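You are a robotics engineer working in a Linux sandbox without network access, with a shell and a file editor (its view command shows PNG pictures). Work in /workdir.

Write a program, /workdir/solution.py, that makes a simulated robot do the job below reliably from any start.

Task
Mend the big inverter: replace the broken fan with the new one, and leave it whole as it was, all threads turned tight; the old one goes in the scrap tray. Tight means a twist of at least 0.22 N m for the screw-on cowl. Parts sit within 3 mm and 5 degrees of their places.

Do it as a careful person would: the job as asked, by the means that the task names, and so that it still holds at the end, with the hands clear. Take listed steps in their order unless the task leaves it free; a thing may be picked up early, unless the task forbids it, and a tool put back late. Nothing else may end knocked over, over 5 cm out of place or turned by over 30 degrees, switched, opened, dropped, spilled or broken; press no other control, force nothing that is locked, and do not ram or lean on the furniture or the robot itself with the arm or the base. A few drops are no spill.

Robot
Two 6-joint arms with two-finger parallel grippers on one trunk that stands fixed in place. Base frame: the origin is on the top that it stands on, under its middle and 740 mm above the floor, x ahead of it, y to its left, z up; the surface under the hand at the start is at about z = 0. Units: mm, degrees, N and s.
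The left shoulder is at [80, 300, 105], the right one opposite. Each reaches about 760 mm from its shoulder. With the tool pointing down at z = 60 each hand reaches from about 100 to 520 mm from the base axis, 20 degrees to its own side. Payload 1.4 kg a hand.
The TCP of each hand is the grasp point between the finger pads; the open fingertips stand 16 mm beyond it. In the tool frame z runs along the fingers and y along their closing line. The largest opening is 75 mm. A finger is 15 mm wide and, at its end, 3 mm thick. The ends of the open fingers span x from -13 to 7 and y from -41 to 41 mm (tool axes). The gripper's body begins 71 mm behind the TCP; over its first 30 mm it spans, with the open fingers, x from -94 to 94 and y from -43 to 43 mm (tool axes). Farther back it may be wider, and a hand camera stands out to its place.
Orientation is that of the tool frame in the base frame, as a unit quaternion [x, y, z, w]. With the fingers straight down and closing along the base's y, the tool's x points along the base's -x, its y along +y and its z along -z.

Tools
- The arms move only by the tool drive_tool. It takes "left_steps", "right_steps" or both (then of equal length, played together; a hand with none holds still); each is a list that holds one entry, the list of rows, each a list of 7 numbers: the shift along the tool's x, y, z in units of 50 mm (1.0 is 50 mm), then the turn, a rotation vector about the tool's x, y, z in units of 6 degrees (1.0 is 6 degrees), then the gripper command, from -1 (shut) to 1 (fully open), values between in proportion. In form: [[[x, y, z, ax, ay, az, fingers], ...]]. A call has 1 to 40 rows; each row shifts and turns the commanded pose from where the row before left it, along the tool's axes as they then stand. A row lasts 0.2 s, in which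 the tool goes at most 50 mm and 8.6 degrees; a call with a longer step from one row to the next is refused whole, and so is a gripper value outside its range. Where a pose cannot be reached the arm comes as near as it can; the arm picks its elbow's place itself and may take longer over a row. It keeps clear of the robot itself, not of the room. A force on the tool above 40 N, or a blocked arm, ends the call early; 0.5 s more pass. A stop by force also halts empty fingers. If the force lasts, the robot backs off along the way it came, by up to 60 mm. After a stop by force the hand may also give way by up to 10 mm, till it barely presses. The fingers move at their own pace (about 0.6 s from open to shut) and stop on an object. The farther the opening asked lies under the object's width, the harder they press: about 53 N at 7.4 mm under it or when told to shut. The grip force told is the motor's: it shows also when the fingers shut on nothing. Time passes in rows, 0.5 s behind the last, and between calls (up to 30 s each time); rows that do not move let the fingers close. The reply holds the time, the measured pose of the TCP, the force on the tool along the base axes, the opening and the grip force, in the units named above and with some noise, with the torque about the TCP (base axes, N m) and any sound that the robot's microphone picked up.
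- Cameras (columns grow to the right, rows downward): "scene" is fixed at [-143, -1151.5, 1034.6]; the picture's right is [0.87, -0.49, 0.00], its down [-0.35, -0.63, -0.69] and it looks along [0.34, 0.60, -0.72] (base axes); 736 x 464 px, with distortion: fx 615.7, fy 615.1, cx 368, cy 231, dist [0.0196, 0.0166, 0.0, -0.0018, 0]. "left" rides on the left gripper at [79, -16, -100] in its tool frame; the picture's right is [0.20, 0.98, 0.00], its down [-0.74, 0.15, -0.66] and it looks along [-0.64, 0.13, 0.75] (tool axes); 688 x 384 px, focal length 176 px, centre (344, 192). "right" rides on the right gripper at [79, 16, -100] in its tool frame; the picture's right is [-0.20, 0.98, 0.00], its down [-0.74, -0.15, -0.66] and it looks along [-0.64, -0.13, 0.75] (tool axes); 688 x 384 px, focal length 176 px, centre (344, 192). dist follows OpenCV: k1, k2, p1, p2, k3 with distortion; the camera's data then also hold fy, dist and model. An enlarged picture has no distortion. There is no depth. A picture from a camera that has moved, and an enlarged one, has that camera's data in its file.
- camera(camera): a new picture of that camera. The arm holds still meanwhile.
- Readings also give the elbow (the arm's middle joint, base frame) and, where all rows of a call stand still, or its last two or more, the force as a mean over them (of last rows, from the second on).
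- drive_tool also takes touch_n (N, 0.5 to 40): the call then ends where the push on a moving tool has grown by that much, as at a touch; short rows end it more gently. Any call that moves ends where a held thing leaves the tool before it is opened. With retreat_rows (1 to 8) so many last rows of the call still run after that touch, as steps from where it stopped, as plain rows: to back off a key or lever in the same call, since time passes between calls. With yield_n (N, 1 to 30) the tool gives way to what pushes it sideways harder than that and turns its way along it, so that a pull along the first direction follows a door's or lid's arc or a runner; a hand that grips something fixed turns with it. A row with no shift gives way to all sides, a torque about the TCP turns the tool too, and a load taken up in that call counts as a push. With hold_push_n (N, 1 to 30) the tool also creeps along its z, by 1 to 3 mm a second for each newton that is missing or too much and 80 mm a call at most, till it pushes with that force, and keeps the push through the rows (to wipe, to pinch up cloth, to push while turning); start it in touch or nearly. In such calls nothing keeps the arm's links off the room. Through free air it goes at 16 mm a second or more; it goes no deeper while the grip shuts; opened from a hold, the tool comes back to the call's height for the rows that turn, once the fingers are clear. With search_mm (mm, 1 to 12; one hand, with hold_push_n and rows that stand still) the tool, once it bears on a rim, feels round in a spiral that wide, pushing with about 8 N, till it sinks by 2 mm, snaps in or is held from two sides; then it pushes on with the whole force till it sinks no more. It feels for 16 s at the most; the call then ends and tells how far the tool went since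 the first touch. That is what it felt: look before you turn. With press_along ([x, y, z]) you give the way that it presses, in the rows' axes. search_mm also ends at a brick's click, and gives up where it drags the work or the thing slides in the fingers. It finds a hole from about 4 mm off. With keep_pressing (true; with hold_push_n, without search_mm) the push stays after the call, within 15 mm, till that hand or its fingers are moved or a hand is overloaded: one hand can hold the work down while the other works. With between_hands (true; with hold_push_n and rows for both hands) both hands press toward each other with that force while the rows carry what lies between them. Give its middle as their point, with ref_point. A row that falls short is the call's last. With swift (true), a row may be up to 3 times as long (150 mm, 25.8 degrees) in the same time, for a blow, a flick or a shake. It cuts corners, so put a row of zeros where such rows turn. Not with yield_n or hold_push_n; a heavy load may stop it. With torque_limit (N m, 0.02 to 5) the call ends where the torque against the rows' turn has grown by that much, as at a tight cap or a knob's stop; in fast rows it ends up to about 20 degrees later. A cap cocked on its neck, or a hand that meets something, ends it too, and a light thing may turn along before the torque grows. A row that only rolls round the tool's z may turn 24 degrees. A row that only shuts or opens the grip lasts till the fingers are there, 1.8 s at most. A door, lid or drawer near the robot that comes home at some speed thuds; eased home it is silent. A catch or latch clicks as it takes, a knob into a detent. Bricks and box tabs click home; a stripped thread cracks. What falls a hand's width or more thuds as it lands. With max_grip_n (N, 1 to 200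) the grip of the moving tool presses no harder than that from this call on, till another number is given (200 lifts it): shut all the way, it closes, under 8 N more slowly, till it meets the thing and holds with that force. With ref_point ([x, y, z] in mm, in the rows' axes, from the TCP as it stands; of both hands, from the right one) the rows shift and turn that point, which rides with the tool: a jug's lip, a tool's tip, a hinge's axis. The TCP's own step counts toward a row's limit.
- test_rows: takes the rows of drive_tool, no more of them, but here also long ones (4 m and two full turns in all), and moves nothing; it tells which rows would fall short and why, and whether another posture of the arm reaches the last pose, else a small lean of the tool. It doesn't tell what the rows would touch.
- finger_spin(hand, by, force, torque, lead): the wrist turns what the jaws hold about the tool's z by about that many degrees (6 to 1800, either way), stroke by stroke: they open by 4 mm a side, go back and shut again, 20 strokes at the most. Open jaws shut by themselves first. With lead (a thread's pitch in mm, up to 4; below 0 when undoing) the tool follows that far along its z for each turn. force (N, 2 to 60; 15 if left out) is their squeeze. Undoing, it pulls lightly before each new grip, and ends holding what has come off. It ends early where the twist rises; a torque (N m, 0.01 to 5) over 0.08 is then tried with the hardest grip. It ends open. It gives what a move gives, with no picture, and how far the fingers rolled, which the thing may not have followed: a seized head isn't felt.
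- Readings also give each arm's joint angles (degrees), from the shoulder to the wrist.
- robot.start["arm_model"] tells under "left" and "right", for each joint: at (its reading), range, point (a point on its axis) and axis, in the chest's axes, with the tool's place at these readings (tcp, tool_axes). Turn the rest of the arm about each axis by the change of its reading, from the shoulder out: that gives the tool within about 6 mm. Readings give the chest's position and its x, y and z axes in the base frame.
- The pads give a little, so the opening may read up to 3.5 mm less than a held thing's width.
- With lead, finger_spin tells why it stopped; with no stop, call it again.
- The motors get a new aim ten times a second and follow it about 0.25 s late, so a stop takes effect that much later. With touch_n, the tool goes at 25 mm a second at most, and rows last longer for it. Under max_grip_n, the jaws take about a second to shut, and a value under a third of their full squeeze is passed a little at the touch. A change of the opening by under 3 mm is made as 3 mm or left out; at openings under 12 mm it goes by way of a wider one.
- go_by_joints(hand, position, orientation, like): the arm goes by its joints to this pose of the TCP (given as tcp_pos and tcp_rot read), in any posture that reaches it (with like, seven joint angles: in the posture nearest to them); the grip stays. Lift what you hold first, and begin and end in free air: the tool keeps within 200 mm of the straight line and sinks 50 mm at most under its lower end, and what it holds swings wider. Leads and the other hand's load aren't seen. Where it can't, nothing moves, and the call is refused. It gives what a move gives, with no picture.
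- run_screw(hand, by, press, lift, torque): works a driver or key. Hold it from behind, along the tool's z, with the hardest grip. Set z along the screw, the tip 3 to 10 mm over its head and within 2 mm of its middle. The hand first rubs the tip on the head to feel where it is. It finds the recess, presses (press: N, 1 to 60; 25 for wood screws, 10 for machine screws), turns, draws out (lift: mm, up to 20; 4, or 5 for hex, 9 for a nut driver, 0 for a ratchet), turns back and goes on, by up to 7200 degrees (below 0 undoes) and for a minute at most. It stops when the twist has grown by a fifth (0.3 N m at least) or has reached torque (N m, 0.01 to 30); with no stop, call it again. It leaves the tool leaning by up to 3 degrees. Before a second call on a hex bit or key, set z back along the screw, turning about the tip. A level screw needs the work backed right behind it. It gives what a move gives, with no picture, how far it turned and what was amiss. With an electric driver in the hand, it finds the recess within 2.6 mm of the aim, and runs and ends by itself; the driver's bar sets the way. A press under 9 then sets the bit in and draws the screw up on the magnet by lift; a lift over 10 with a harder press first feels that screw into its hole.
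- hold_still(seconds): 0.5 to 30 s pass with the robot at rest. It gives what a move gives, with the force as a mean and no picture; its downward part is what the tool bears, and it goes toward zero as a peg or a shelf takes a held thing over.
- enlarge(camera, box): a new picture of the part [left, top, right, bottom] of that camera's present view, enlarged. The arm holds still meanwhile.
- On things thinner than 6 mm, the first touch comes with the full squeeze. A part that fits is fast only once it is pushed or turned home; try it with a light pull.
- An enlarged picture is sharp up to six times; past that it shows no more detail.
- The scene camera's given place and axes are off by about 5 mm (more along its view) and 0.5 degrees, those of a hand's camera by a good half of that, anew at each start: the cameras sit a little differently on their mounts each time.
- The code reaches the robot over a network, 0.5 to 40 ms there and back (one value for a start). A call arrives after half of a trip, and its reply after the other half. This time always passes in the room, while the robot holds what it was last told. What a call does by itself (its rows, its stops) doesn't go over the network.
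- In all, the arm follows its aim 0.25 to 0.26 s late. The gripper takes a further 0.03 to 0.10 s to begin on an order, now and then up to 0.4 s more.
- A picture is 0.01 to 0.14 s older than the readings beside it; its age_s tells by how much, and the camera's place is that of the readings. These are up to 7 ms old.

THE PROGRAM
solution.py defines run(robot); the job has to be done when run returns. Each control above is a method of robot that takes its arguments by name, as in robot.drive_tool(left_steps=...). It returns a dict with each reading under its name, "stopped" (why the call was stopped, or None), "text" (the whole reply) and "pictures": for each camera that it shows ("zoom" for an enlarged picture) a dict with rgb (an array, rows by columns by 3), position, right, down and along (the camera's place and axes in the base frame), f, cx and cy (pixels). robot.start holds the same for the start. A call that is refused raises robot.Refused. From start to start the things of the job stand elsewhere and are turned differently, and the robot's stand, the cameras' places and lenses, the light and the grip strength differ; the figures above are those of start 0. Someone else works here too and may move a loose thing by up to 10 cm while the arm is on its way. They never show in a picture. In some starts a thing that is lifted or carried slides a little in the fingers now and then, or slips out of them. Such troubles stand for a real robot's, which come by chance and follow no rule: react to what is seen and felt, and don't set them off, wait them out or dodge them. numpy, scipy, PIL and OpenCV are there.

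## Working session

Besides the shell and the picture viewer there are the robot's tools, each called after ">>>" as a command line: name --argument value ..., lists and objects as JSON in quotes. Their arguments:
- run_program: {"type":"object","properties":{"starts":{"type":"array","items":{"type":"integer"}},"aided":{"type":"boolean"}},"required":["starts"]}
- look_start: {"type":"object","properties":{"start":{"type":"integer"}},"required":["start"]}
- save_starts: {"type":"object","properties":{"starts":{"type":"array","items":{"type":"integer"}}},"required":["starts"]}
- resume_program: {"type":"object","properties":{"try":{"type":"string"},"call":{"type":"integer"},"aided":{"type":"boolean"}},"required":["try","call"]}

Start 0 reads:
time: 0.0
left_tcp_pos: [399.8, 296.3, 120.3]
left_tcp_rot: [-0.005, 1.0, -0.004, 0.003]
left_force: [0.0, -0.5, 1.0]
left_ft_torque: [-0.05, -0.02, 0.02]
left_opening: 75.1
left_grasp_force: 0.1
left_joint angles: [0.3, 24.6, 0.0, 75.5, 79.4, 89.6, 0.8]
left_elbow: [190.0, 299.1, 345.1]
right_tcp_pos: [300.9, -241.7, 130.2]
right_tcp_rot: [-0.004, 1.0, 0.004, 0.002]
right_force: [-0.3, -0.5, 1.1]
right_ft_torque: [0.02, 0.02, 0.03]
right_opening: 75.1
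right_grasp_force: 0.0
right_joint angles: [11.4, 3.8, 0.0, 99.4, 76.5, 89.6, 10.9]
right_elbow: [97.0, -293.1, 367.8]
chest position: [0.1, -0.1, 105.0]
chest axes: [[1.0, 0.0, 0.0], [0.0, 1.0, 0.0], [0.0, 0.0, 1.0]]
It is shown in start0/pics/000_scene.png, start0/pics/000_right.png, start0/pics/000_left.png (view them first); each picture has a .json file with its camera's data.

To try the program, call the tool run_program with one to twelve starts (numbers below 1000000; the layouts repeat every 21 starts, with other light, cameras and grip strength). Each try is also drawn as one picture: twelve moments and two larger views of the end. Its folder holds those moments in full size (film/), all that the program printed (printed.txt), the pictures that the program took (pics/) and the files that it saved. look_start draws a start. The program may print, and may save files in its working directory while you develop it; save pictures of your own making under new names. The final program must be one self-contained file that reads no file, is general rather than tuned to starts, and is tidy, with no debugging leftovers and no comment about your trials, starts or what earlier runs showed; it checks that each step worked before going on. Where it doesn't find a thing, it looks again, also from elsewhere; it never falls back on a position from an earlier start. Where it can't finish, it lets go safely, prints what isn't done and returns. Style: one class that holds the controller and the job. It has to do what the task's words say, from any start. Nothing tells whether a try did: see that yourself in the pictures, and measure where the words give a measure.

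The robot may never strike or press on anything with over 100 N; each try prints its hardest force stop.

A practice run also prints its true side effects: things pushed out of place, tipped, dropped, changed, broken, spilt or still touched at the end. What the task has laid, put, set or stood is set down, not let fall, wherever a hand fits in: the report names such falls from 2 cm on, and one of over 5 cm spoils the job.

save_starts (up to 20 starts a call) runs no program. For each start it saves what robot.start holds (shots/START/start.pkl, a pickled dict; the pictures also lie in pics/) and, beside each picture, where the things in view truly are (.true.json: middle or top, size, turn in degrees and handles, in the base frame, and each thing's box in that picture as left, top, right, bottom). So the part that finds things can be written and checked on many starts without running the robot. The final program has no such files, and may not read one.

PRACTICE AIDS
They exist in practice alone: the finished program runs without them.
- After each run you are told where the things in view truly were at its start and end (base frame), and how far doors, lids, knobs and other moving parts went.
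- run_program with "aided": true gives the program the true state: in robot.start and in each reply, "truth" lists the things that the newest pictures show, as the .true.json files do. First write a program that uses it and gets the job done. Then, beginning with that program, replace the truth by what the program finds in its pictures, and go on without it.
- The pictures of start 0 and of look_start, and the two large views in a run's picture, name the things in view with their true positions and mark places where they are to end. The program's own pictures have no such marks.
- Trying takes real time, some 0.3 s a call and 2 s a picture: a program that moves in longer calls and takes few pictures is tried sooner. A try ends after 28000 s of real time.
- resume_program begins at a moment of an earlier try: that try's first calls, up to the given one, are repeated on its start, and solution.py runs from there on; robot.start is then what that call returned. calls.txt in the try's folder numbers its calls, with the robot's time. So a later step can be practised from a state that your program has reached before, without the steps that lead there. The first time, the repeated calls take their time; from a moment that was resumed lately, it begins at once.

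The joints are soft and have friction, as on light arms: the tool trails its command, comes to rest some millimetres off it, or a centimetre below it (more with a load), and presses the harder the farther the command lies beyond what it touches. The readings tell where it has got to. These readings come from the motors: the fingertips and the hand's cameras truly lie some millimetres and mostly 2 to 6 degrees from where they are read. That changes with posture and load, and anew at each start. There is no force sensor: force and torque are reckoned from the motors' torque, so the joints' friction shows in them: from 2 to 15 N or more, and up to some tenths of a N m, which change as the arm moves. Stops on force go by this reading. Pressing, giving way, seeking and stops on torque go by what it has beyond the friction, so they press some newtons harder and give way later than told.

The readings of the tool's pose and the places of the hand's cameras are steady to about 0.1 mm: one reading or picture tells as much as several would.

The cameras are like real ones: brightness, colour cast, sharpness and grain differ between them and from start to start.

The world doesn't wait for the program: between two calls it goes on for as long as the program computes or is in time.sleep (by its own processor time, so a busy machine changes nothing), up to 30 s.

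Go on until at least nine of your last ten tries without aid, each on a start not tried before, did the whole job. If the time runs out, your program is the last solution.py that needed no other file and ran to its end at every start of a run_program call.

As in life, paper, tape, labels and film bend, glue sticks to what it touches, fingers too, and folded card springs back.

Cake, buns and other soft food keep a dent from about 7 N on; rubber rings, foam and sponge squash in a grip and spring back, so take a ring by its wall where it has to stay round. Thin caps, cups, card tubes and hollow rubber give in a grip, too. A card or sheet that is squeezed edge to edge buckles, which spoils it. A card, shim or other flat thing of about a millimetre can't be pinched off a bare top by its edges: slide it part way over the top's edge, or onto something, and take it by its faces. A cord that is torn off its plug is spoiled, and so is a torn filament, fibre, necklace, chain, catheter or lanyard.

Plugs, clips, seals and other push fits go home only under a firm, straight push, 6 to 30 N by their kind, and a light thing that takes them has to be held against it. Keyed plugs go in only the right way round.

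```bash
cd /workdir; ls -laR . | head -50; cat start0/pics/*.json; nproc; free -g; python3 -V; pip list 2>/dev/null
```

```text
.:
total 16
drwxr-xr-x  4 agent agent 4096 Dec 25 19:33 .
drwxr-xr-x 22 root  root  4096 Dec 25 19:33 ..
drwxr-xr-x  2 agent agent 4096 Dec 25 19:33 pics
drwxr-xr-x  3 agent agent 4096 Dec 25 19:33 start0

./pics:
total 8
drwxr-xr-x 2 agent agent 4096 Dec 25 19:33 .
drwxr-xr-x 4 agent agent 4096 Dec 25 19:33 ..

./start0:
total 12
drwxr-xr-x 3 agent agent 4096 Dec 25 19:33 .
drwxr-xr-x 4 agent agent 4096 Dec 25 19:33 ..
drwxr-xr-x 2 agent agent 4096 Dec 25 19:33 pics

./start0/pics:
total 1244
drwxr-xr-x 2 agent agent   4096 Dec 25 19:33 .
drwxr-xr-x 3 agent agent   4096 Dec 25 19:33 ..
-rw-r--r-- 1 agent agent    196 Jan  1  1970 000_left.json
-rw-r--r-- 1 agent agent 345616 Jan  1  1970 000_left.png
-rw-r--r-- 1 agent agent    197 Jan  1  1970 000_right.json
-rw-r--r-- 1 agent agent 386162 Jan  1  1970 000_right.png
-rw-r--r-- 1 agent agent    274 Jan  1  1970 000_scene.json
-rw-r--r-- 1 agent agent 513519 Jan  1  1970 000_scene.png
{"position": [320.8, 279.9, 219.8], "right": [-0.2124, 0.9771, -0.0081], "down": [0.7314, 0.1645, 0.6618], "along": [0.6481, 0.1347, -0.7496], "f": 175.9, "cx": 344.0, "cy": 192.0, "age_s": 0.127}{"position": [222.7, -226.8, 229.2], "right": [0.1942, 0.9809, 0.0089], "down": [0.7371, -0.1519, 0.6584], "along": [0.6473, -0.1213, -0.7526], "f": 175.9, "cx": 344.0, "cy": 192.0, "age_s": 0.127}{"position": [-143.0, -1151.5, 1034.6], "right": [0.8735, -0.4868, 0.0], "down": [-0.3525, -0.6325, -0.6897], "along": [0.3357, 0.6025, -0.7241], "f": 615.7, "cx": 368.0, "cy": 231.0, "fy": 615.1, "dist": [0.0196, 0.0166, 0.0, -0.0018, 0], "model": "radial", "age_s": 0.114}2
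               total        used        free      shared  buff/cache   available
Mem:               3           0           3           0           0           3
Swap:              0           0           0
Python 3.13.15
```

View /workdir/start0/pics/000_scene.png

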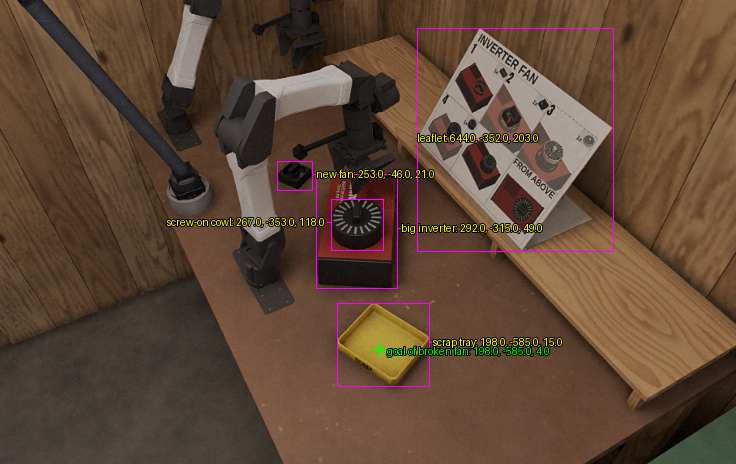

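View /workdir/start0/pics/000_right.png

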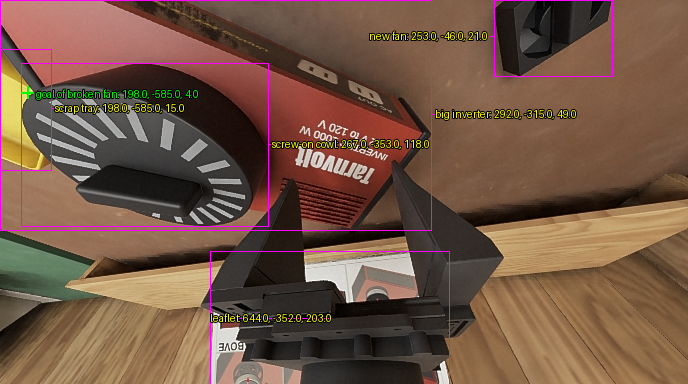

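View /workdir/start0/pics/000_left.png

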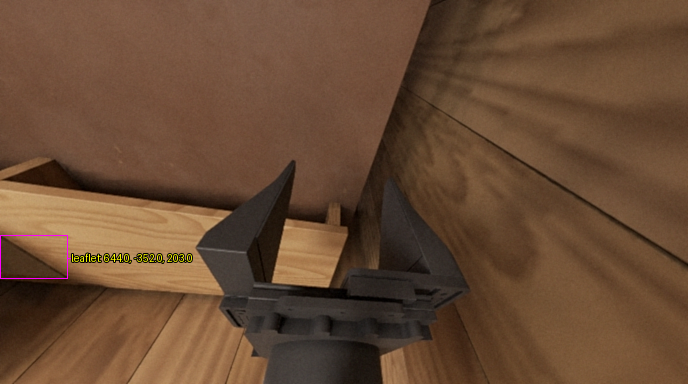

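>>> save_starts --starts '[0,1,2,3,4,5,6,7,8,9,10,11,12,13,14,15,16,17,18,19]'

```text
shots/0: start.pkl, pics/000_scene.true.json, pics/000_right.true.json, pics/000_left.true.json
shots/1: start.pkl, pics/000_scene.true.json, pics/000_right.true.json, pics/000_left.true.json
shots/2: start.pkl, pics/000_scene.true.json, pics/000_right.true.json, pics/000_left.true.json
shots/3: start.pkl, pics/000_scene.true.json, pics/000_right.true.json, pics/000_left.true.json
shots/4: start.pkl, pics/000_scene.true.json, pics/000_right.true.json, pics/000_left.true.json
shots/5: start.pkl, pics/000_scene.true.json, pics/000_right.true.json, pics/000_left.true.json
shots/6: start.pkl, pics/000_scene.true.json, pics/000_right.true.json, pics/000_left.true.json
shots/7: start.pkl, pics/000_scene.true.json, pics/000_right.true.json, pics/000_left.true.json
shots/8: start.pkl, pics/000_scene.true.json, pics/000_right.true.json, pics/000_left.true.json
shots/9: start.pkl, pics/000_scene.true.json, pics/000_right.true.json, pics/000_left.true.json
shots/10: start.pkl, pics/000_scene.true.json, pics/000_right.true.json, pics/000_left.true.json
shots/11: start.pkl, pics/000_scene.true.json, pics/000_right.true.json, pics/000_left.true.json
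shots/12: start.pkl, pics/000_scene.true.json, pics/000_right.true.json, pics/000_left.true.json
shots/13: start.pkl, pics/000_scene.true.json, pics/000_right.true.json, pics/000_left.true.json
shots/14: start.pkl, pics/000_scene.true.json, pics/000_right.true.json, pics/000_left.true.json
shots/15: start.pkl, pics/000_scene.true.json, pics/000_right.true.json, pics/000_left.true.json
shots/16: start.pkl, pics/000_scene.true.json, pics/000_right.true.json, pics/000_left.true.json
shots/17: start.pkl, pics/000_scene.true.json, pics/000_right.true.json, pics/000_left.true.json
shots/18: start.pkl, pics/000_scene.true.json, pics/000_right.true.json, pics/000_left.true.json
shots/19: start.pkl, pics/000_scene.true.json, pics/000_right.true.json, pics/000_left.true.json
```

```bash
cd /workdir; python3 -c "
import numpy, scipy, cv2, PIL; print(numpy.__version__, scipy.__version__, cv2.__version__, PIL.__version__)"; python3 -c "import matplotlib" ; python3 -c "import torch"; python3 -c "import sklearn"; which gcc g++ cc
```

```text
2.3.5 1.16.1 4.12.0 12.3.0Traceback (most recent call last):
  File "<string>", line 1, in <module>
    import matplotlib
ModuleNotFoundError: No module named 'matplotlib'
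Traceback (most recent call last):
  File "<string>", line 1, in <module>
    import torch
ModuleNotFoundError: No module named 'torch'
Traceback (most recent call last):
  File "<string>", line 1, in <module>
    import sklearn
ModuleNotFoundError: No module named 'sklearn'
which: no gcc in (/usr/local/sbin:/usr/local/bin:/usr/sbin:/usr/bin:/sbin:/bin)
which: no g++ in (/usr/local/sbin:/usr/local/bin:/usr/sbin:/usr/bin:/sbin:/bin)
which: no cc in (/usr/local/sbin:/usr/local/bin:/usr/sbin:/usr/bin:/sbin:/bin)
```

>>> save_starts --starts '[20]'

```text
shots/20: start.pkl, pics/000_scene.true.json, pics/000_right.true.json, pics/000_left.true.json
```

```bash
cd /workdir; ls shots/0 shots/0/pics; cat shots/0/pics/000_scene.true.json; echo; python3 -c "
import pickle
d=pickle.load(open('shots/0/start.pkl','rb'))
for k,v in d.items():
    if k=='pictures':
        for c,p in v.items(): print(c,{a:(b.shape if a=='rgb' else b) for a,b in p.items()})
    else: print(k,repr(v))
"
python3 -c "
import cv2,numpy as np
for g in range(4):
    ims=[]
    for s in range(g*6,min(21,g*6+6)):
        try:
            im=cv2.imread(f'shots/{s}/pics/000_scene.png'); im=cv2.resize(im,(736,464))
        except: im=np.zeros((464,736,3),np.uint8)
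        cv2.putText(im,str(s),(10,30),0,1,(0,255,0),2); ims.append(im)
    while len(ims)<6: ims.append(np.zeros_like(ims[0]))
    cv2.imwrite(f'pics/ov{g}.png',np.vstack([np.hstack(ims[i:i+2]) for i in (0,2,4)]))
"
```

```text
shots/0:
pics
start.pkl

shots/0/pics:
000_left.json
000_left.png
000_left.true.json
000_right.json
000_right.png
000_right.true.json
000_scene.json
000_scene.png
000_scene.true.json
{"time_s": 0.0, "things": [{"name": "big inverter", "centre": [292.0, -315.0, 49.0], "size": [266.0, 156.0, 98.0], "yaw": -123.0, "tilt": 0, "foot_top_z": [0.0, 98.0], "box": [316, 174, 397, 288]}, {"name": "new fan", "centre": [253.0, -46.0, 21.0], "size": [60.0, 60.0, 41.0], "yaw": -151.0, "tilt": 0, "foot_top_z": [0.0, 41.0], "box": [277, 161, 312, 190]}, {"name": "screw-on cowl", "centre": [267.0, -353.0, 118.0], "size": [110.0, 110.0, 64.0], "yaw": -123.0, "tilt": 0, "foot_top_z": [86.0, 150.0], "box": [331, 199, 383, 250]}, {"name": "mend scrap", "top": [198.0, -585.0, 4.0], "size": [134.0, 114.0], "yaw": -67.0}, {"name": "leaflet", "centre": [644.0, -352.0, 203.0], "size": [420.0, 193.0, 265.0], "yaw": -91.0, "tilt": 0, "foot_top_z": [70.0, 335.0], "box": [417, 28, 613, 251]}, {"name": "scrap tray", "centre": [198.0, -585.0, 15.0], "size": [140.0, 120.0, 30.0], "yaw": -67.0, "tilt": 0, "foot_top_z": [0.0, 30.0], "box": [337, 303, 429, 386]}]}
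stopped None
text 'time: 0.0\nleft_tcp_pos: [399.8, 296.3, 120.3]\nleft_tcp_rot: [-0.005, 1.0, -0.004, 0.003]\nleft_force: [0.0, -0.5, 1.0]\nleft_ft_torque: [-0.05, -0.02, 0.02]\nleft_opening: 75.1\nleft_grasp_force: 0.1\nleft_joint angles: [0.3, 24.6, 0.0, 75.5, 79.4, 89.6, 0.8]\nleft_elbow: [190.0, 299.1, 345.1]\nright_tcp_pos: [300.9, -241.7, 130.2]\nright_tcp_rot: [-0.004, 1.0, 0.004, 0.002]\nright_force: [-0.3, -0.5, 1.1]\nright_ft_torque: [0.02, 0.02, 0.03]\nright_opening: 75.1\nright_grasp_force: 0.0\nright_joint angles: [11.4, 3.8, 0.0, 99.4, 76.5, 89.6, 10.9]\nright_elbow: [97.0, -293.1, 367.8]\nchest position: [0.1, -0.1, 105.0]\nchest axes: [[1.0, 0.0, 0.0], [0.0, 1.0, 0.0], [0.0, 0.0, 1.0]]'
time 0.0
left_tcp_pos [399.8, 296.3, 120.3]
left_tcp_rot [-0.005, 1.0, -0.004, 0.003]
left_force [0.0, -0.5, 1.0]
left_ft_torque [-0.05, -0.02, 0.02]
left_opening 75.1
left_grasp_force 0.1
left_joint angles [0.3, 24.6, 0.0, 75.5, 79.4, 89.6, 0.8]
left_elbow [190.0, 299.1, 345.1]
right_tcp_pos [300.9, -241.7, 130.2]
right_tcp_rot [-0.004, 1.0, 0.004, 0.002]
right_force [-0.3, -0.5, 1.1]
right_ft_torque [0.02, 0.02, 0.03]
right_opening 75.1
right_grasp_force 0.0
right_joint angles [11.4, 3.8, 0.0, 99.4, 76.5, 89.6, 10.9]
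right_elbow [97.0, -293.1, 367.8]
chest position [0.1, -0.1, 105.0]
chest axes [[1.0, 0.0, 0.0], [0.0, 1.0, 0.0], [0.0, 0.0, 1.0]]
scene {'position': array([ -143. , -1151.5,  1034.6]), 'right': array([ 0.8735, -0.4868,  0.    ]), 'down': array([-0.3525, -0.6325, -0.6897]), 'along': array([ 0.3357,  0.6025, -0.7241]), 'f': 615.7, 'cx': 368.0, 'cy': 231.0, 'fy': 615.1, 'dist': array([ 0.0196,  0.0166,  0.    , -0.0018,  0.    ]), 'model': 'radial', 'age_s': 0.114, 'rgb': (464, 736, 3)}
right {'position': array([ 222.7, -226.8,  229.2]), 'right': array([0.1942, 0.9809, 0.0089]), 'down': array([ 0.7371, -0.1519,  0.6584]), 'along': array([ 0.6473, -0.1213, -0.7526]), 'f': 175.9, 'cx': 344.0, 'cy': 192.0, 'age_s': 0.127, 'rgb': (384, 688, 3)}
left {'position': array([320.8, 279.9, 219.8]), 'right': array([-0.2124,  0.9771, -0.0081]), 'down': array([0.7314, 0.1645, 0.6618]), 'along': array([ 0.6481,  0.1347, -0.7496]), 'f': 175.9, 'cx': 344.0, 'cy': 192.0, 'age_s': 0.127, 'rgb': (384, 688, 3)}
arm_model {'left': {'at': [0.28, 24.65, 0.0, 75.5, 79.41, 89.56, 0.83], 'range': [[-148.0, 173.0], [-88.0, 118.0], [0.0, 0.0], [2.0, 175.0], [-88.0, 88.0], [2.0, 178.0], [-118.0, 118.0]], 'point': [[60.0, 300.0, -40.9], [80.0, 299.9, 0.0], [80.0, 299.9, 0.0], [190.1, 299.3, 240.0], [441.8, 298.1, 255.9], [481.9, 297.9, 182.2], [442.7, 297.8, 146.6]], 'axis': [[0.0, 0.0, -1.0], [0.005, 1.0, 0.0], [0.0, 0.0, 0.0], [0.005, 1.0, 0.0], [0.005, 1.0, 0.0], [1.0, -0.005, 0.0077], [-0.0077, 0.0077, 0.9999]], 'slides': [False, False, False, False, False, False, False], 'tcp': [399.7, 296.4, 15.2], 'tool_axes': [[-0.9999, -0.0095, -0.0076], [-0.0094, 0.9999, -0.0078], [0.0077, -0.0077, -0.9999]]}, 'right': {'at': [11.41, 3.8, 0.0, 99.45, 76.48, 89.65, 10.91], 'range': [[-148.0, 173.0], [-88.0, 118.0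], [0.0, 0.0], [2.0, 175.0], [-88.0, 88.0], [2.0, 178.0], [-118.0, 118.0]], 'point': [[60.0, -300.0, -40.9], [79.6, -296.0, 0.0], [79.6, -296.0, 0.0], [96.7, -292.6, 263.5], [344.0, -242.6, 265.7], [383.1, -234.8, 191.9], [344.5, -242.4, 156.4]], 'axis': [[0.0, 0.0, 1.0], [-0.1979, 0.9802, 0.0], [0.0, 0.0, 0.0], [-0.1979, 0.9802, 0.0], [-0.1979, 0.9802, 0.0], [-0.9802, -0.1979, -0.0048], [0.0035, 0.007, -1.0]], 'slides': [False, False, False, False, False, False, False], 'tcp': [300.9, -241.8, 25.3], 'tool_axes': [[-1.0, -0.0087, -0.0036], [-0.0088, 0.9999, 0.007], [0.0035, 0.007, -1.0]]}}
```

View /workdir/pics/ov0.png

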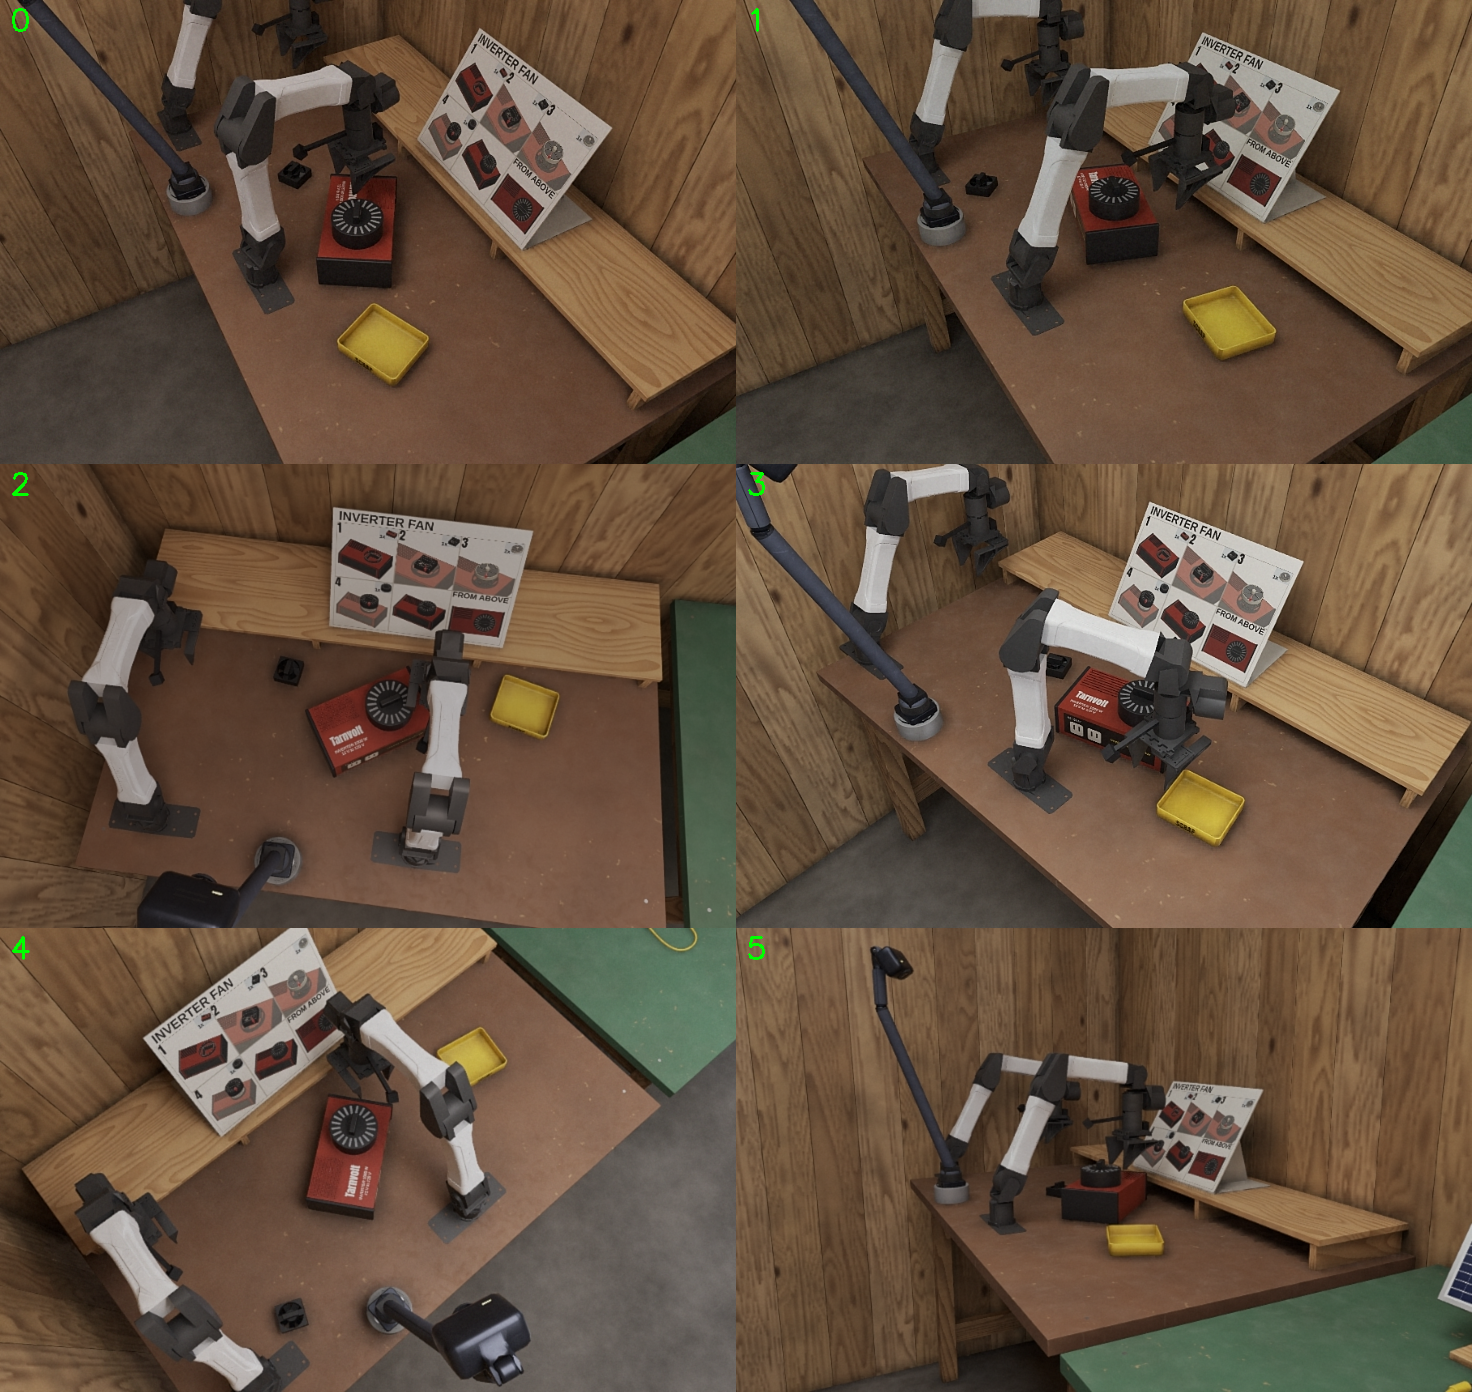

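View /workdir/pics/ov1.png

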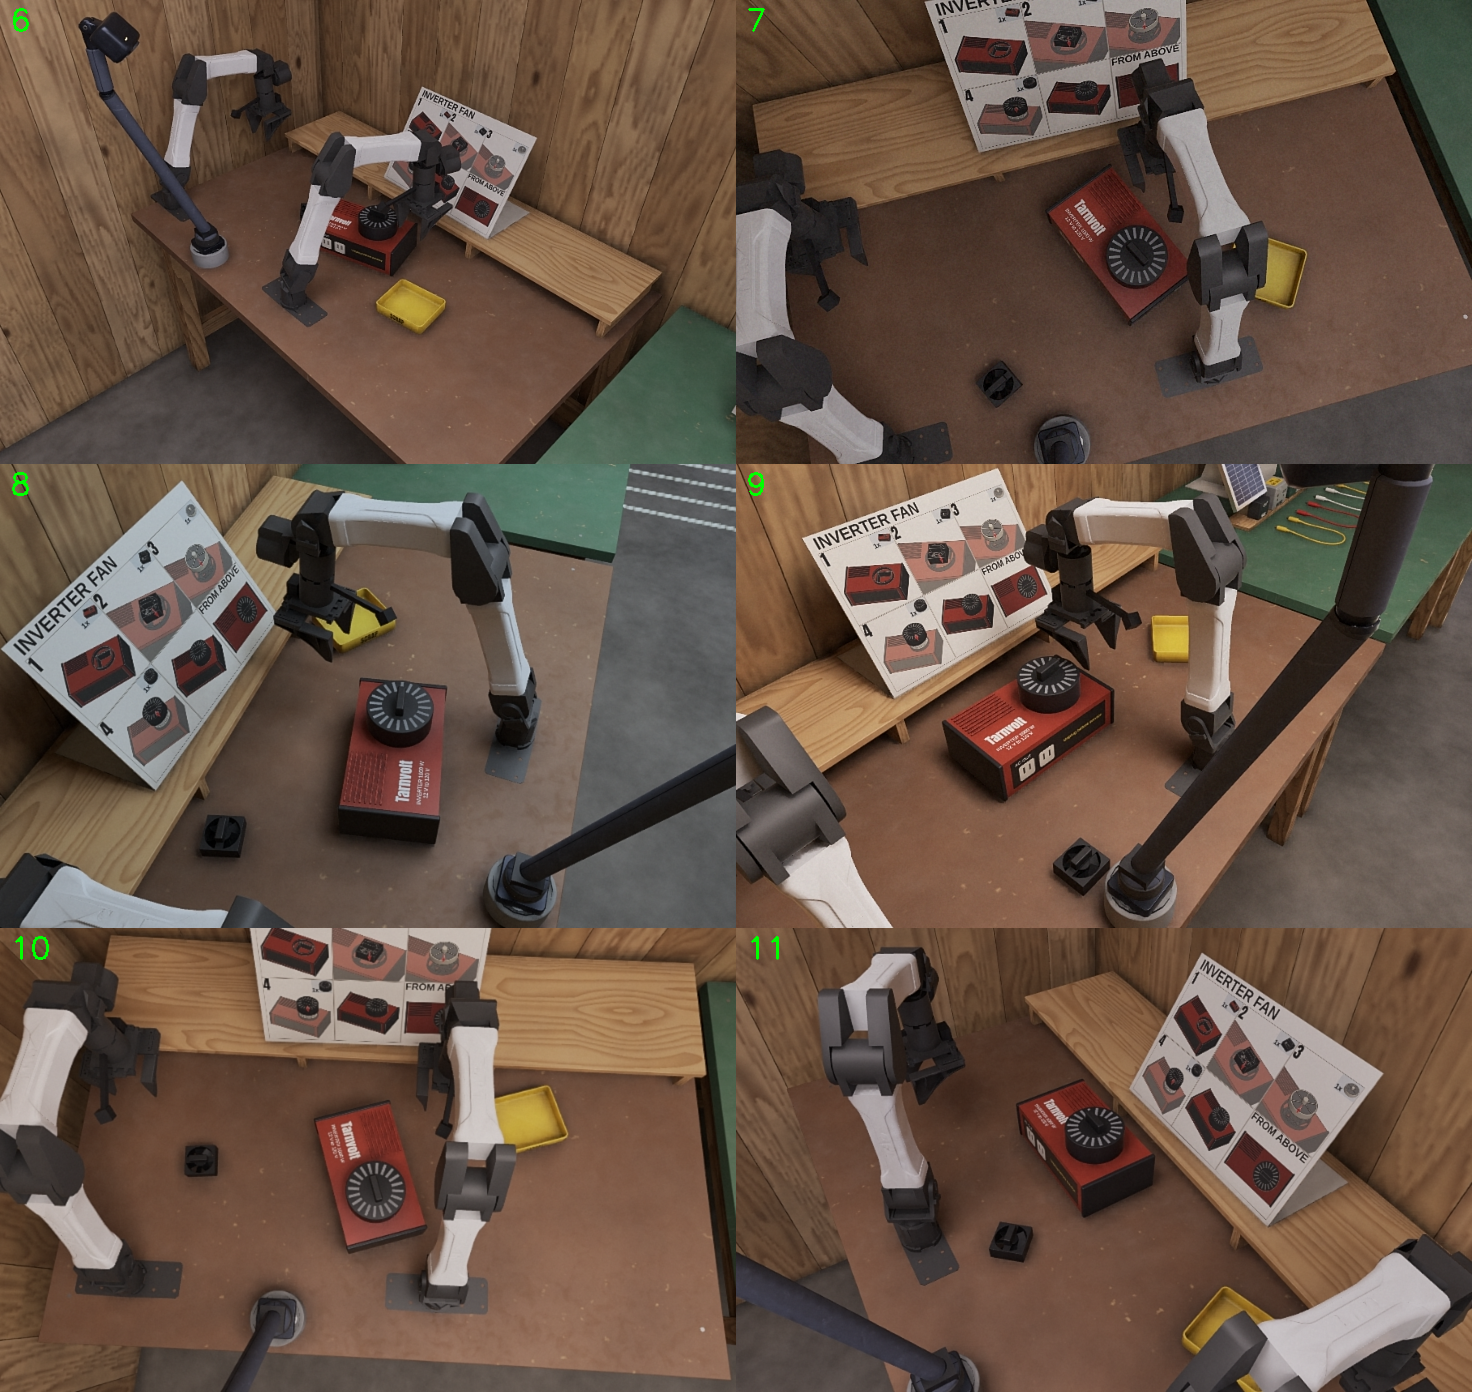

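```bash
cd /workdir; python3 -c "
import json,pickle,numpy as np
for s in range(21):
    d=pickle.load(open(f'shots/{s}/start.pkl','rb'))
    t=json.load(open(f'shots/{s}/pics/000_scene.true.json'))['things']
    print(s,'cam',d['pictures']['scene']['position'],d['pictures']['scene']['f'],d['pictures']['scene']['rgb'].shape,'L',d['left_tcp_pos'],'R',d['right_tcp_pos'],d['chest position'])
    for x in t:
        if x['name']!='mend scrap': print('    ',x['name'],x.get('centre',x.get('top')),x['size'],x['yaw'])
"
```

```text
0 cam [ -143.  -1151.5  1034.6] 615.7 (464, 736, 3) L [399.8, 296.3, 120.3] R [300.9, -241.7, 130.2] [0.1, -0.1, 105.0]
     big inverter [292.0, -315.0, 49.0] [266.0, 156.0, 98.0] -123.0
     new fan [253.0, -46.0, 21.0] [60.0, 60.0, 41.0] -151.0
     screw-on cowl [267.0, -353.0, 118.0] [110.0, 110.0, 64.0] -123.0
     leaflet [644.0, -352.0, 203.0] [420.0, 193.0, 265.0] -91.0
     scrap tray [198.0, -585.0, 15.0] [140.0, 120.0, 30.0] -67.0
1 cam [ -288.2 -1156.7   824.6] 615.7 (464, 736, 3) L [399.6, 296.8, 130.5] R [400.1, -297.9, 130.9] [-0.2, 0.1, 105.0]
     big inverter [332.0, -179.0, 49.0] [266.0, 156.0, 98.0] -110.0
     new fan [148.0, 126.0, 21.0] [60.0, 60.0, 41.0] -136.0
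     screw-on cowl [317.0, -221.0, 118.0] [110.0, 110.0, 64.0] -107.0
     leaflet [655.0, -217.0, 203.0] [420.0, 193.0, 265.0] -90.0
     scrap tray [344.0, -570.0, 15.0] [140.0, 120.0, 30.0] -99.0
2 cam [ -93.7 -208.3 1420.1] 615.7 (464, 736, 3) L [399.4, 296.3, 138.1] R [351.7, -294.1, 137.2] [-0.1, 0.0, 104.9]
     big inverter [338.0, -162.0, 49.0] [266.0, 156.0, 98.0] -58.0
     new fan [451.0, 57.0, 21.0] [60.0, 60.0, 41.0] 173.0
     screw-on cowl [362.0, -200.0, 118.0] [110.0, 110.0, 64.0] -58.0
     scrap tray [431.0, -522.0, 15.0] [140.0, 120.0, 30.0] -104.0
     leaflet [650.0, -243.0, 203.0] [420.0, 193.0, 265.0] -91.0
3 cam [-457.9 -975.  1013.9] 615.7 (464, 736, 3) L [399.3, 296.6, 122.9] R [160.9, -538.1, 131.1] [0.0, -0.3, 105.0]
     big inverter [300.0, -354.0, 49.0] [266.0, 156.0, 98.0] -75.0
     new fan [349.0, -87.0, 21.0] [60.0, 60.0, 41.0] 113.0
     screw-on cowl [312.0, -397.0, 118.0] [110.0, 110.0, 64.0] -75.0
     scrap tray [235.0, -614.0, 15.0] [140.0, 120.0, 30.0] -82.0
4 cam [ -62.4  111.4 1421.5] 615.7 (464, 736, 3) L [399.8, 296.6, 130.7] R [399.1, -297.4, 130.9] [-0.0, -0.0, 105.1]
     big inverter [324.0, -163.0, 49.0] [266.0, 156.0, 98.0] -51.0
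     new fan [132.0, 170.0, 21.0] [60.0, 60.0, 41.0] -113.0
     screw-on cowl [352.0, -197.0, 118.0] [110.0, 110.0, 64.0] -51.0
     leaflet [654.0, -164.0, 203.0] [420.0, 193.0, 265.0] -87.0
     scrap tray [334.0, -570.0, 15.0] [140.0, 120.0, 30.0] -99.0
5 cam [ -381.3 -1790.5   458.6] 615.7 (464, 736, 3) L [399.8, 296.5, 115.9] R [399.3, -296.6, 131.3] [0.1, -0.1, 105.1]
     big inverter [356.0, -313.0, 49.0] [266.0, 156.0, 98.0] -137.0
     new fan [307.0, -90.0, 21.0] [60.0, 60.0, 41.0] 26.0
     screw-on cowl [323.0, -344.0, 118.0] [110.0, 110.0, 64.0] -129.0
     leaflet [648.0, -319.0, 203.0] [420.0, 193.0, 265.0] -89.0
     scrap tray [273.0, -618.0, 15.0] [140.0, 120.0, 30.0] -114.0
6 cam [ -603.  -1268.8  1125.9] 615.7 (464, 736, 3) L [399.2, 296.6, 130.1] R [380.3, -407.4, 130.5] [-0.1, 0.0, 105.1]
     big inverter [344.0, -263.0, 49.0] [266.0, 156.0, 98.0] -73.0
     new fan [334.0, -36.0, 21.0] [60.0, 60.0, 41.0] -41.0
     screw-on cowl [357.0, -306.0, 118.0] [110.0, 110.0, 64.0] -73.0
     scrap tray [256.0, -532.0, 15.0] [140.0, 120.0, 30.0] -81.0
     leaflet [658.0, -331.0, 203.0] [420.0, 193.0, 265.0] -92.0
7 cam [ 108.5 -103.7 1118.8] 568.8 (464, 736, 3) L [399.5, 296.6, 115.3] R [399.3, -297.2, 130.8] [-0.2, -0.1, 105.1]
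     big inverter [323.0, -196.0, 49.0] [266.0, 156.0, 98.0] -158.0
     new fan [133.0, 89.0, 21.0] [60.0, 60.0, 41.0] -63.0
     screw-on cowl [282.0, -213.0, 118.0] [110.0, 110.0, 64.0] -154.0
     leaflet [657.0, -190.0, 203.0] [420.0, 193.0, 265.0] -91.0
     scrap tray [210.0, -457.0, 15.0] [140.0, 120.0, 30.0] -124.0
8 cam [ 94.5 406.  926.5] 615.7 (464, 736, 3) L [400.2, 296.4, 108.6] R [399.2, -297.1, 131.7] [0.0, -0.0, 105.0]
     big inverter [243.0, -153.0, 49.0] [266.0, 156.0, 98.0] -78.0
     new fan [460.0, 61.0, 21.0] [60.0, 60.0, 41.0] -74.0
     screw-on cowl [252.0, -197.0, 118.0] [110.0, 110.0, 64.0] -77.0
     scrap tray [435.0, -467.0, 15.0] [140.0, 120.0, 30.0] -127.0
     leaflet [658.0, -163.0, 203.0] [420.0, 193.0, 265.0] -92.0
9 cam [-239.   381.4  778. ] 593.6 (464, 736, 3) L [399.7, 296.1, 122.1] R [308.3, -297.4, 130.1] [0.0, 0.1, 105.0]
     big inverter [344.0, -149.0, 49.0] [266.0, 156.0, 98.0] -96.0
     new fan [99.0, 9.0, 21.0] [60.0, 60.0, 41.0] 87.0
     screw-on cowl [339.0, -194.0, 118.0] [110.0, 110.0, 64.0] -88.0
     scrap tray [297.0, -566.0, 15.0] [140.0, 120.0, 30.0] -53.0
     leaflet [645.0, -235.0, 203.0] [420.0, 193.0, 265.0] -93.0
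10 cam [  28.7 -159.2 1094.1] 538.9 (464, 736, 3) L [399.1, 296.7, 132.5] R [399.4, -296.4, 130.8] [0.1, -0.0, 105.2]
     big inverter [277.0, -156.0, 49.0] [266.0, 156.0, 98.0] -162.0
     new fan [299.0, 188.0, 21.0] [60.0, 60.0, 41.0] -85.0
     screw-on cowl [234.0, -170.0, 118.0] [110.0, 110.0, 64.0] -162.0
     scrap tray [422.0, -478.0, 15.0] [140.0, 120.0, 30.0] -72.0
     leaflet [646.0, -137.0, 203.0] [420.0, 193.0, 265.0] -89.0
11 cam [  13.7 -407.7  866. ] 594.4 (464, 736, 3) L [159.0, 539.4, 136.5] R [399.2, -297.2, 130.7] [-0.0, -0.1, 104.7]
     big inverter [402.0, 321.0, 49.0] [266.0, 156.0, 98.0] -89.0
     new fan [190.0, 200.0, 21.0] [60.0, 60.0, 41.0] 48.0
     screw-on cowl [403.0, 276.0, 118.0] [110.0, 110.0, 64.0] -89.0
     scrap tray [414.0, -150.0, 15.0] [140.0, 120.0, 30.0] -72.0
12 cam [ -450.7 -1039.7   884. ] 615.7 (464, 736, 3) L [399.4, 296.8, 114.7] R [158.3, -535.8, 150.1] [0.1, 0.0, 105.0]
     big inverter [359.0, -201.0, 49.0] [266.0, 156.0, 98.0] -92.0
     new fan [121.0, -170.0, 21.0] [60.0, 60.0, 41.0] 103.0
     screw-on cowl [358.0, -246.0, 118.0] [110.0, 110.0, 64.0] -92.0
     scrap tray [296.0, -593.0, 15.0] [140.0, 120.0, 30.0] -76.0
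13 cam [-236.4  293.6  892.5] 615.7 (464, 736, 3) L [399.5, 296.1, 118.4] R [399.7, -296.8, 130.8] [-0.1, 0.0, 105.0]
     big inverter [280.0, -311.0, 49.0] [266.0, 156.0, 98.0] -124.0
     new fan [309.0, -71.0, 21.0] [60.0, 60.0, 41.0] -132.0
     screw-on cowl [255.0, -348.0, 118.0] [110.0, 110.0, 64.0] -124.0
     leaflet [649.0, -361.0, 203.0] [420.0, 193.0, 265.0] -87.0
     scrap tray [227.0, -573.0, 15.0] [140.0, 120.0, 30.0] -55.0
14 cam [ 103.8 -209.8 1122.2] 605.2 (464, 736, 3) L [399.4, 296.8, 130.2] R [399.6, -296.8, 130.9] [0.1, -0.1, 105.1]
     big inverter [358.0, -151.0, 49.0] [266.0, 156.0, 98.0] -91.0
     new fan [298.0, 196.0, 21.0] [60.0, 60.0, 41.0] 77.0
     screw-on cowl [358.0, -196.0, 118.0] [110.0, 110.0, 64.0] -91.0
     scrap tray [365.0, -539.0, 15.0] [140.0, 120.0, 30.0] -119.0
     leaflet [657.0, -87.0, 203.0] [420.0, 193.0, 265.0] -93.0
15 cam [ -28.  -778.1  952.3] 457.0 (464, 736, 3) L [399.5, 296.9, 129.8] R [159.0, -531.4, 130.1] [0.2, 0.0, 105.0]
     big inverter [422.0, -299.0, 49.0] [266.0, 156.0, 98.0] -94.0
     new fan [396.0, -97.0, 21.0] [60.0, 60.0, 41.0] -176.0
     screw-on cowl [420.0, -344.0, 118.0] [110.0, 110.0, 64.0] -94.0
     scrap tray [225.0, -608.0, 15.0] [140.0, 120.0, 30.0] -117.0
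16 cam [ -98.  -517.7  706.4] 597.5 (464, 736, 3) L [330.1, 346.0, 138.4] R [399.3, -296.4, 120.7] [0.2, 0.0, 105.1]
     big inverter [339.0, 321.0, 49.0] [266.0, 156.0, 98.0] -53.0
     new fan [314.0, 627.0, 21.0] [60.0, 60.0, 41.0] -174.0
     screw-on cowl [366.0, 285.0, 118.0] [110.0, 110.0, 64.0] -53.0
     scrap tray [307.0, -79.0, 15.0] [140.0, 120.0, 30.0] -75.0
     leaflet [645.0, 218.0, 203.0] [420.0, 193.0, 265.0] -92.0
17 cam [-79.6 -18.2 643.2] 372.7 (464, 736, 3) L [399.2, 296.4, 130.1] R [399.5, -297.0, 130.6] [0.0, -0.0, 105.0]
     big inverter [362.0, -145.0, 49.0] [266.0, 156.0, 98.0] -111.0
     new fan [376.0, 176.0, 21.0] [60.0, 60.0, 41.0] 48.0
     screw-on cowl [346.0, -187.0, 118.0] [110.0, 110.0, 64.0] -111.0
     scrap tray [333.0, -451.0, 15.0] [140.0, 120.0, 30.0] -124.0
     leaflet [654.0, -52.0, 203.0] [420.0, 193.0, 265.0] -93.0
18 cam [ -53.7 -842.4  919.8] 444.6 (464, 736, 3) L [400.0, 296.3, 130.0] R [399.3, -296.6, 130.6] [0.1, -0.1, 105.0]
     big inverter [298.0, -240.0, 49.0] [266.0, 156.0, 98.0] -133.0
     new fan [181.0, -28.0, 21.0] [60.0, 60.0, 41.0] 113.0
     screw-on cowl [267.0, -273.0, 118.0] [110.0, 110.0, 64.0] -133.0
     leaflet [633.0, -240.0, 203.0] [420.0, 193.0, 265.0] -90.0
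     scrap tray [229.0, -643.0, 15.0] [140.0, 120.0, 30.0] -109.0
19 cam [-268.4 -786.5 1272.8] 615.7 (464, 736, 3) L [399.4, 297.0, 130.1] R [389.2, -219.1, 130.9] [-0.0, 0.0, 105.1]
     big inverter [375.0, -279.0, 49.0] [266.0, 156.0, 98.0] -94.0
     new fan [174.0, -92.0, 21.0] [60.0, 60.0, 41.0] 16.0
     screw-on cowl [372.0, -324.0, 118.0] [110.0, 110.0, 64.0] -94.0
     leaflet [647.0, -354.0, 203.0] [420.0, 193.0, 265.0] -94.0
     scrap tray [294.0, -622.0, 15.0] [140.0, 120.0, 30.0] -53.0
20 cam [-1.1180e+02  3.0000e-01  1.4203e+03] 615.7 (464, 736, 3) L [400.0, 297.2, 121.2] R [294.3, -375.0, 130.5] [0.0, -0.1, 105.0]
     big inverter [364.0, -264.0, 49.0] [266.0, 156.0, 98.0] -90.0
     new fan [261.0, -74.0, 21.0] [60.0, 60.0, 41.0] 36.0
     screw-on cowl [364.0, -309.0, 118.0] [110.0, 110.0, 64.0] -23.0
     scrap tray [311.0, -551.0, 15.0] [140.0, 120.0, 30.0] -91.0
     leaflet [641.0, -268.0, 203.0] [420.0, 193.0, 265.0] -90.0
```

```bash
cd /workdir; cat > solution.py <<'E'
import cv2, numpy as np
def run(robot):
    t={x['name']:x for x in robot.start['truth']} if isinstance(robot.start.get('truth'),list) else robot.start.get('truth')
    print(robot.start.get('truth'))
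    print([m for m in dir(robot) if not m.startswith('_')])
    def z(name,box):
        r=robot.enlarge(camera='scene',box=box)
        p=r['pictures']['zoom']
        print(name,{k:(v.shape if k=='rgb' else v) for k,v in p.items()}, r['text'])
        cv2.imwrite(name+'.png',p['rgb'][:,:,::-1])
    z('all',[0,10,290,330])
    z('s1',[40,130,160,230])
    z('s2',[95,80,205,180])
    z('s3',[150,25,260,140])
    z('s4',[110,200,220,310])
    z('s5',[165,150,255,230])
    z('s6',[195,105,285,195])
    z('fan',[180,335,265,405])
    z('cowl',[345,200,455,295])
E
```

```text
(no output)
```

>>> run_program --starts '[8]' --aided true

```text
start 8: the program ran to its end; ended at 0 s after 9 calls; force stops 0; side effects: none; picture: runs/003_start8/film.png
truly, at the start (base frame, mm): big inverter middle [243.0, -153.0, 49.0], turned -78.0 degrees; new fan middle [460.0, 61.0, 21.0], turned -74.0 degrees; screw-on cowl middle [252.0, -197.0, 118.0], turned -77.0 degrees; mend scrap top [435.0, -467.0, 4.0], turned -127.0 degrees; scrap tray middle [435.0, -467.0, 15.0], turned -127.0 degrees; leaflet middle [658.0, -163.0, 203.0], turned -92.0 degrees
truly, at the end (base frame, mm): big inverter middle [243.0, -153.0, 49.0], turned -78.0 degrees; new fan middle [460.0, 61.0, 21.0], turned -74.0 degrees; screw-on cowl middle [252.0, -197.0, 118.0], turned -77.0 degrees; mend scrap top [435.0, -467.0, 4.0], turned -127.0 degrees; scrap tray middle [435.0, -467.0, 15.0], turned -127.0 degrees; leaflet middle [658.0, -163.0, 203.0], turned -92.0 degrees
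b': (461, 736, 3)} 1.44 times; it has an f, cx and cy of its own
s1 {'position': array([ 94.5, 406. , 926.5]), 'right': array([-0.9442, -0.3294,  0.    ]), 'down': array([-0.2562,  0.7344, -0.6285]), 'along': array([ 0.207 , -0.5934, -0.7778]), 'f': 2845.8, 'cx': 1596.8, 'cy': 465.2, 'age_s': 0.058, 'rgb': (461, 736, 3)} 4.62 times; it has an f, cx and cy of its own
s2 {'position': array([ 94.5, 406. , 926.5]), 'right': array([-0.9442, -0.3294,  0.    ]), 'down': array([-0.2562,  0.7344, -0.6285]), 'along': array([ 0.207 , -0.5934, -0.7778]), 'f': 2841.1, 'cx': 1367.7, 'cy': 694.9, 'age_s': 0.108, 'rgb': (461, 736, 3)} 4.61 times; it has an f, cx and cy of its own
s3 {'position': array([ 94.5, 406. , 926.5]), 'right': array([-0.9442, -0.3294,  0.    ]), 'down': array([-0.2562,  0.7344, -0.6285]), 'along': array([ 0.207 , -0.5934, -0.7778]), 'f': 2474.2, 'cx': 1019.6, 'cy': 825.3, 'age_s': 0.072, 'rgb': (461, 736, 3)} 4.02 times; it has an f, cx and cy of its own
s4 {'position': array([ 94.5, 406. , 926.5]), 'right': array([-0.9442, -0.3294,  0.    ]), 'down': array([-0.2562,  0.7344, -0.6285]), 'along': array([ 0.207 , -0.5934, -0.7778]), 'f': 2581.7, 'cx': 1214.7, 'cy': 129.9, 'age_s': 0.112, 'rgb': (461, 736, 3)} 4.19 times; it has an f, cx and cy of its own
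s5 {'position': array([ 94.5, 406. , 926.5]), 'right': array([-0.9442, -0.3294,  0.    ]), 'down': array([-0.2562,  0.7344, -0.6285]), 'along': array([ 0.207 , -0.5934, -0.7778]), 'f': 3548.6, 'cx': 1275.3, 'cy': 466.3, 'age_s': 0.085, 'rgb': (461, 736, 3)} 5.76 times; it has an f, cx and cy of its own
s6 {'position': array([ 94.5, 406. , 926.5]), 'right': array([-0.9442, -0.3294,  0.    ]), 'down': array([-0.2562,  0.7344, -0.6285]), 'along': array([ 0.207 , -0.5934, -0.7778]), 'f': 3152.8, 'cx': 1021.4, 'cy': 644.7, 'age_s': 0.059, 'rgb': (461, 736, 3)} 5.12 times; it has an f, cx and cy of its own
fan {'position': array([ 94.5, 406. , 926.5]), 'right': array([-0.9442, -0.3294,  0.    ]), 'down': array([-0.2562,  0.7344, -0.6285]), 'along': array([ 0.207 , -0.5934, -0.7778]), 'f': 4057.8, 'cx': 1322.9, 'cy': -683.9, 'age_s': 0.099, 'rgb': (461, 736, 3)} 6.59 times; it has an f, cx and cy of its own
cowl {'position': array([ 94.5, 406. , 926.5]), 'right': array([-0.9442, -0.3294,  0.    ]), 'down': array([-0.2562,  0.7344, -0.6285]), 'along': array([ 0.207 , -0.5934, -0.7778]), 'f': 2983.8, 'cx': 212.8, 'cy': 150.1, 'age_s': 0.072, 'rgb': (461, 736, 3)} 4.85 times; it has an f, cx and cy of its own
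```

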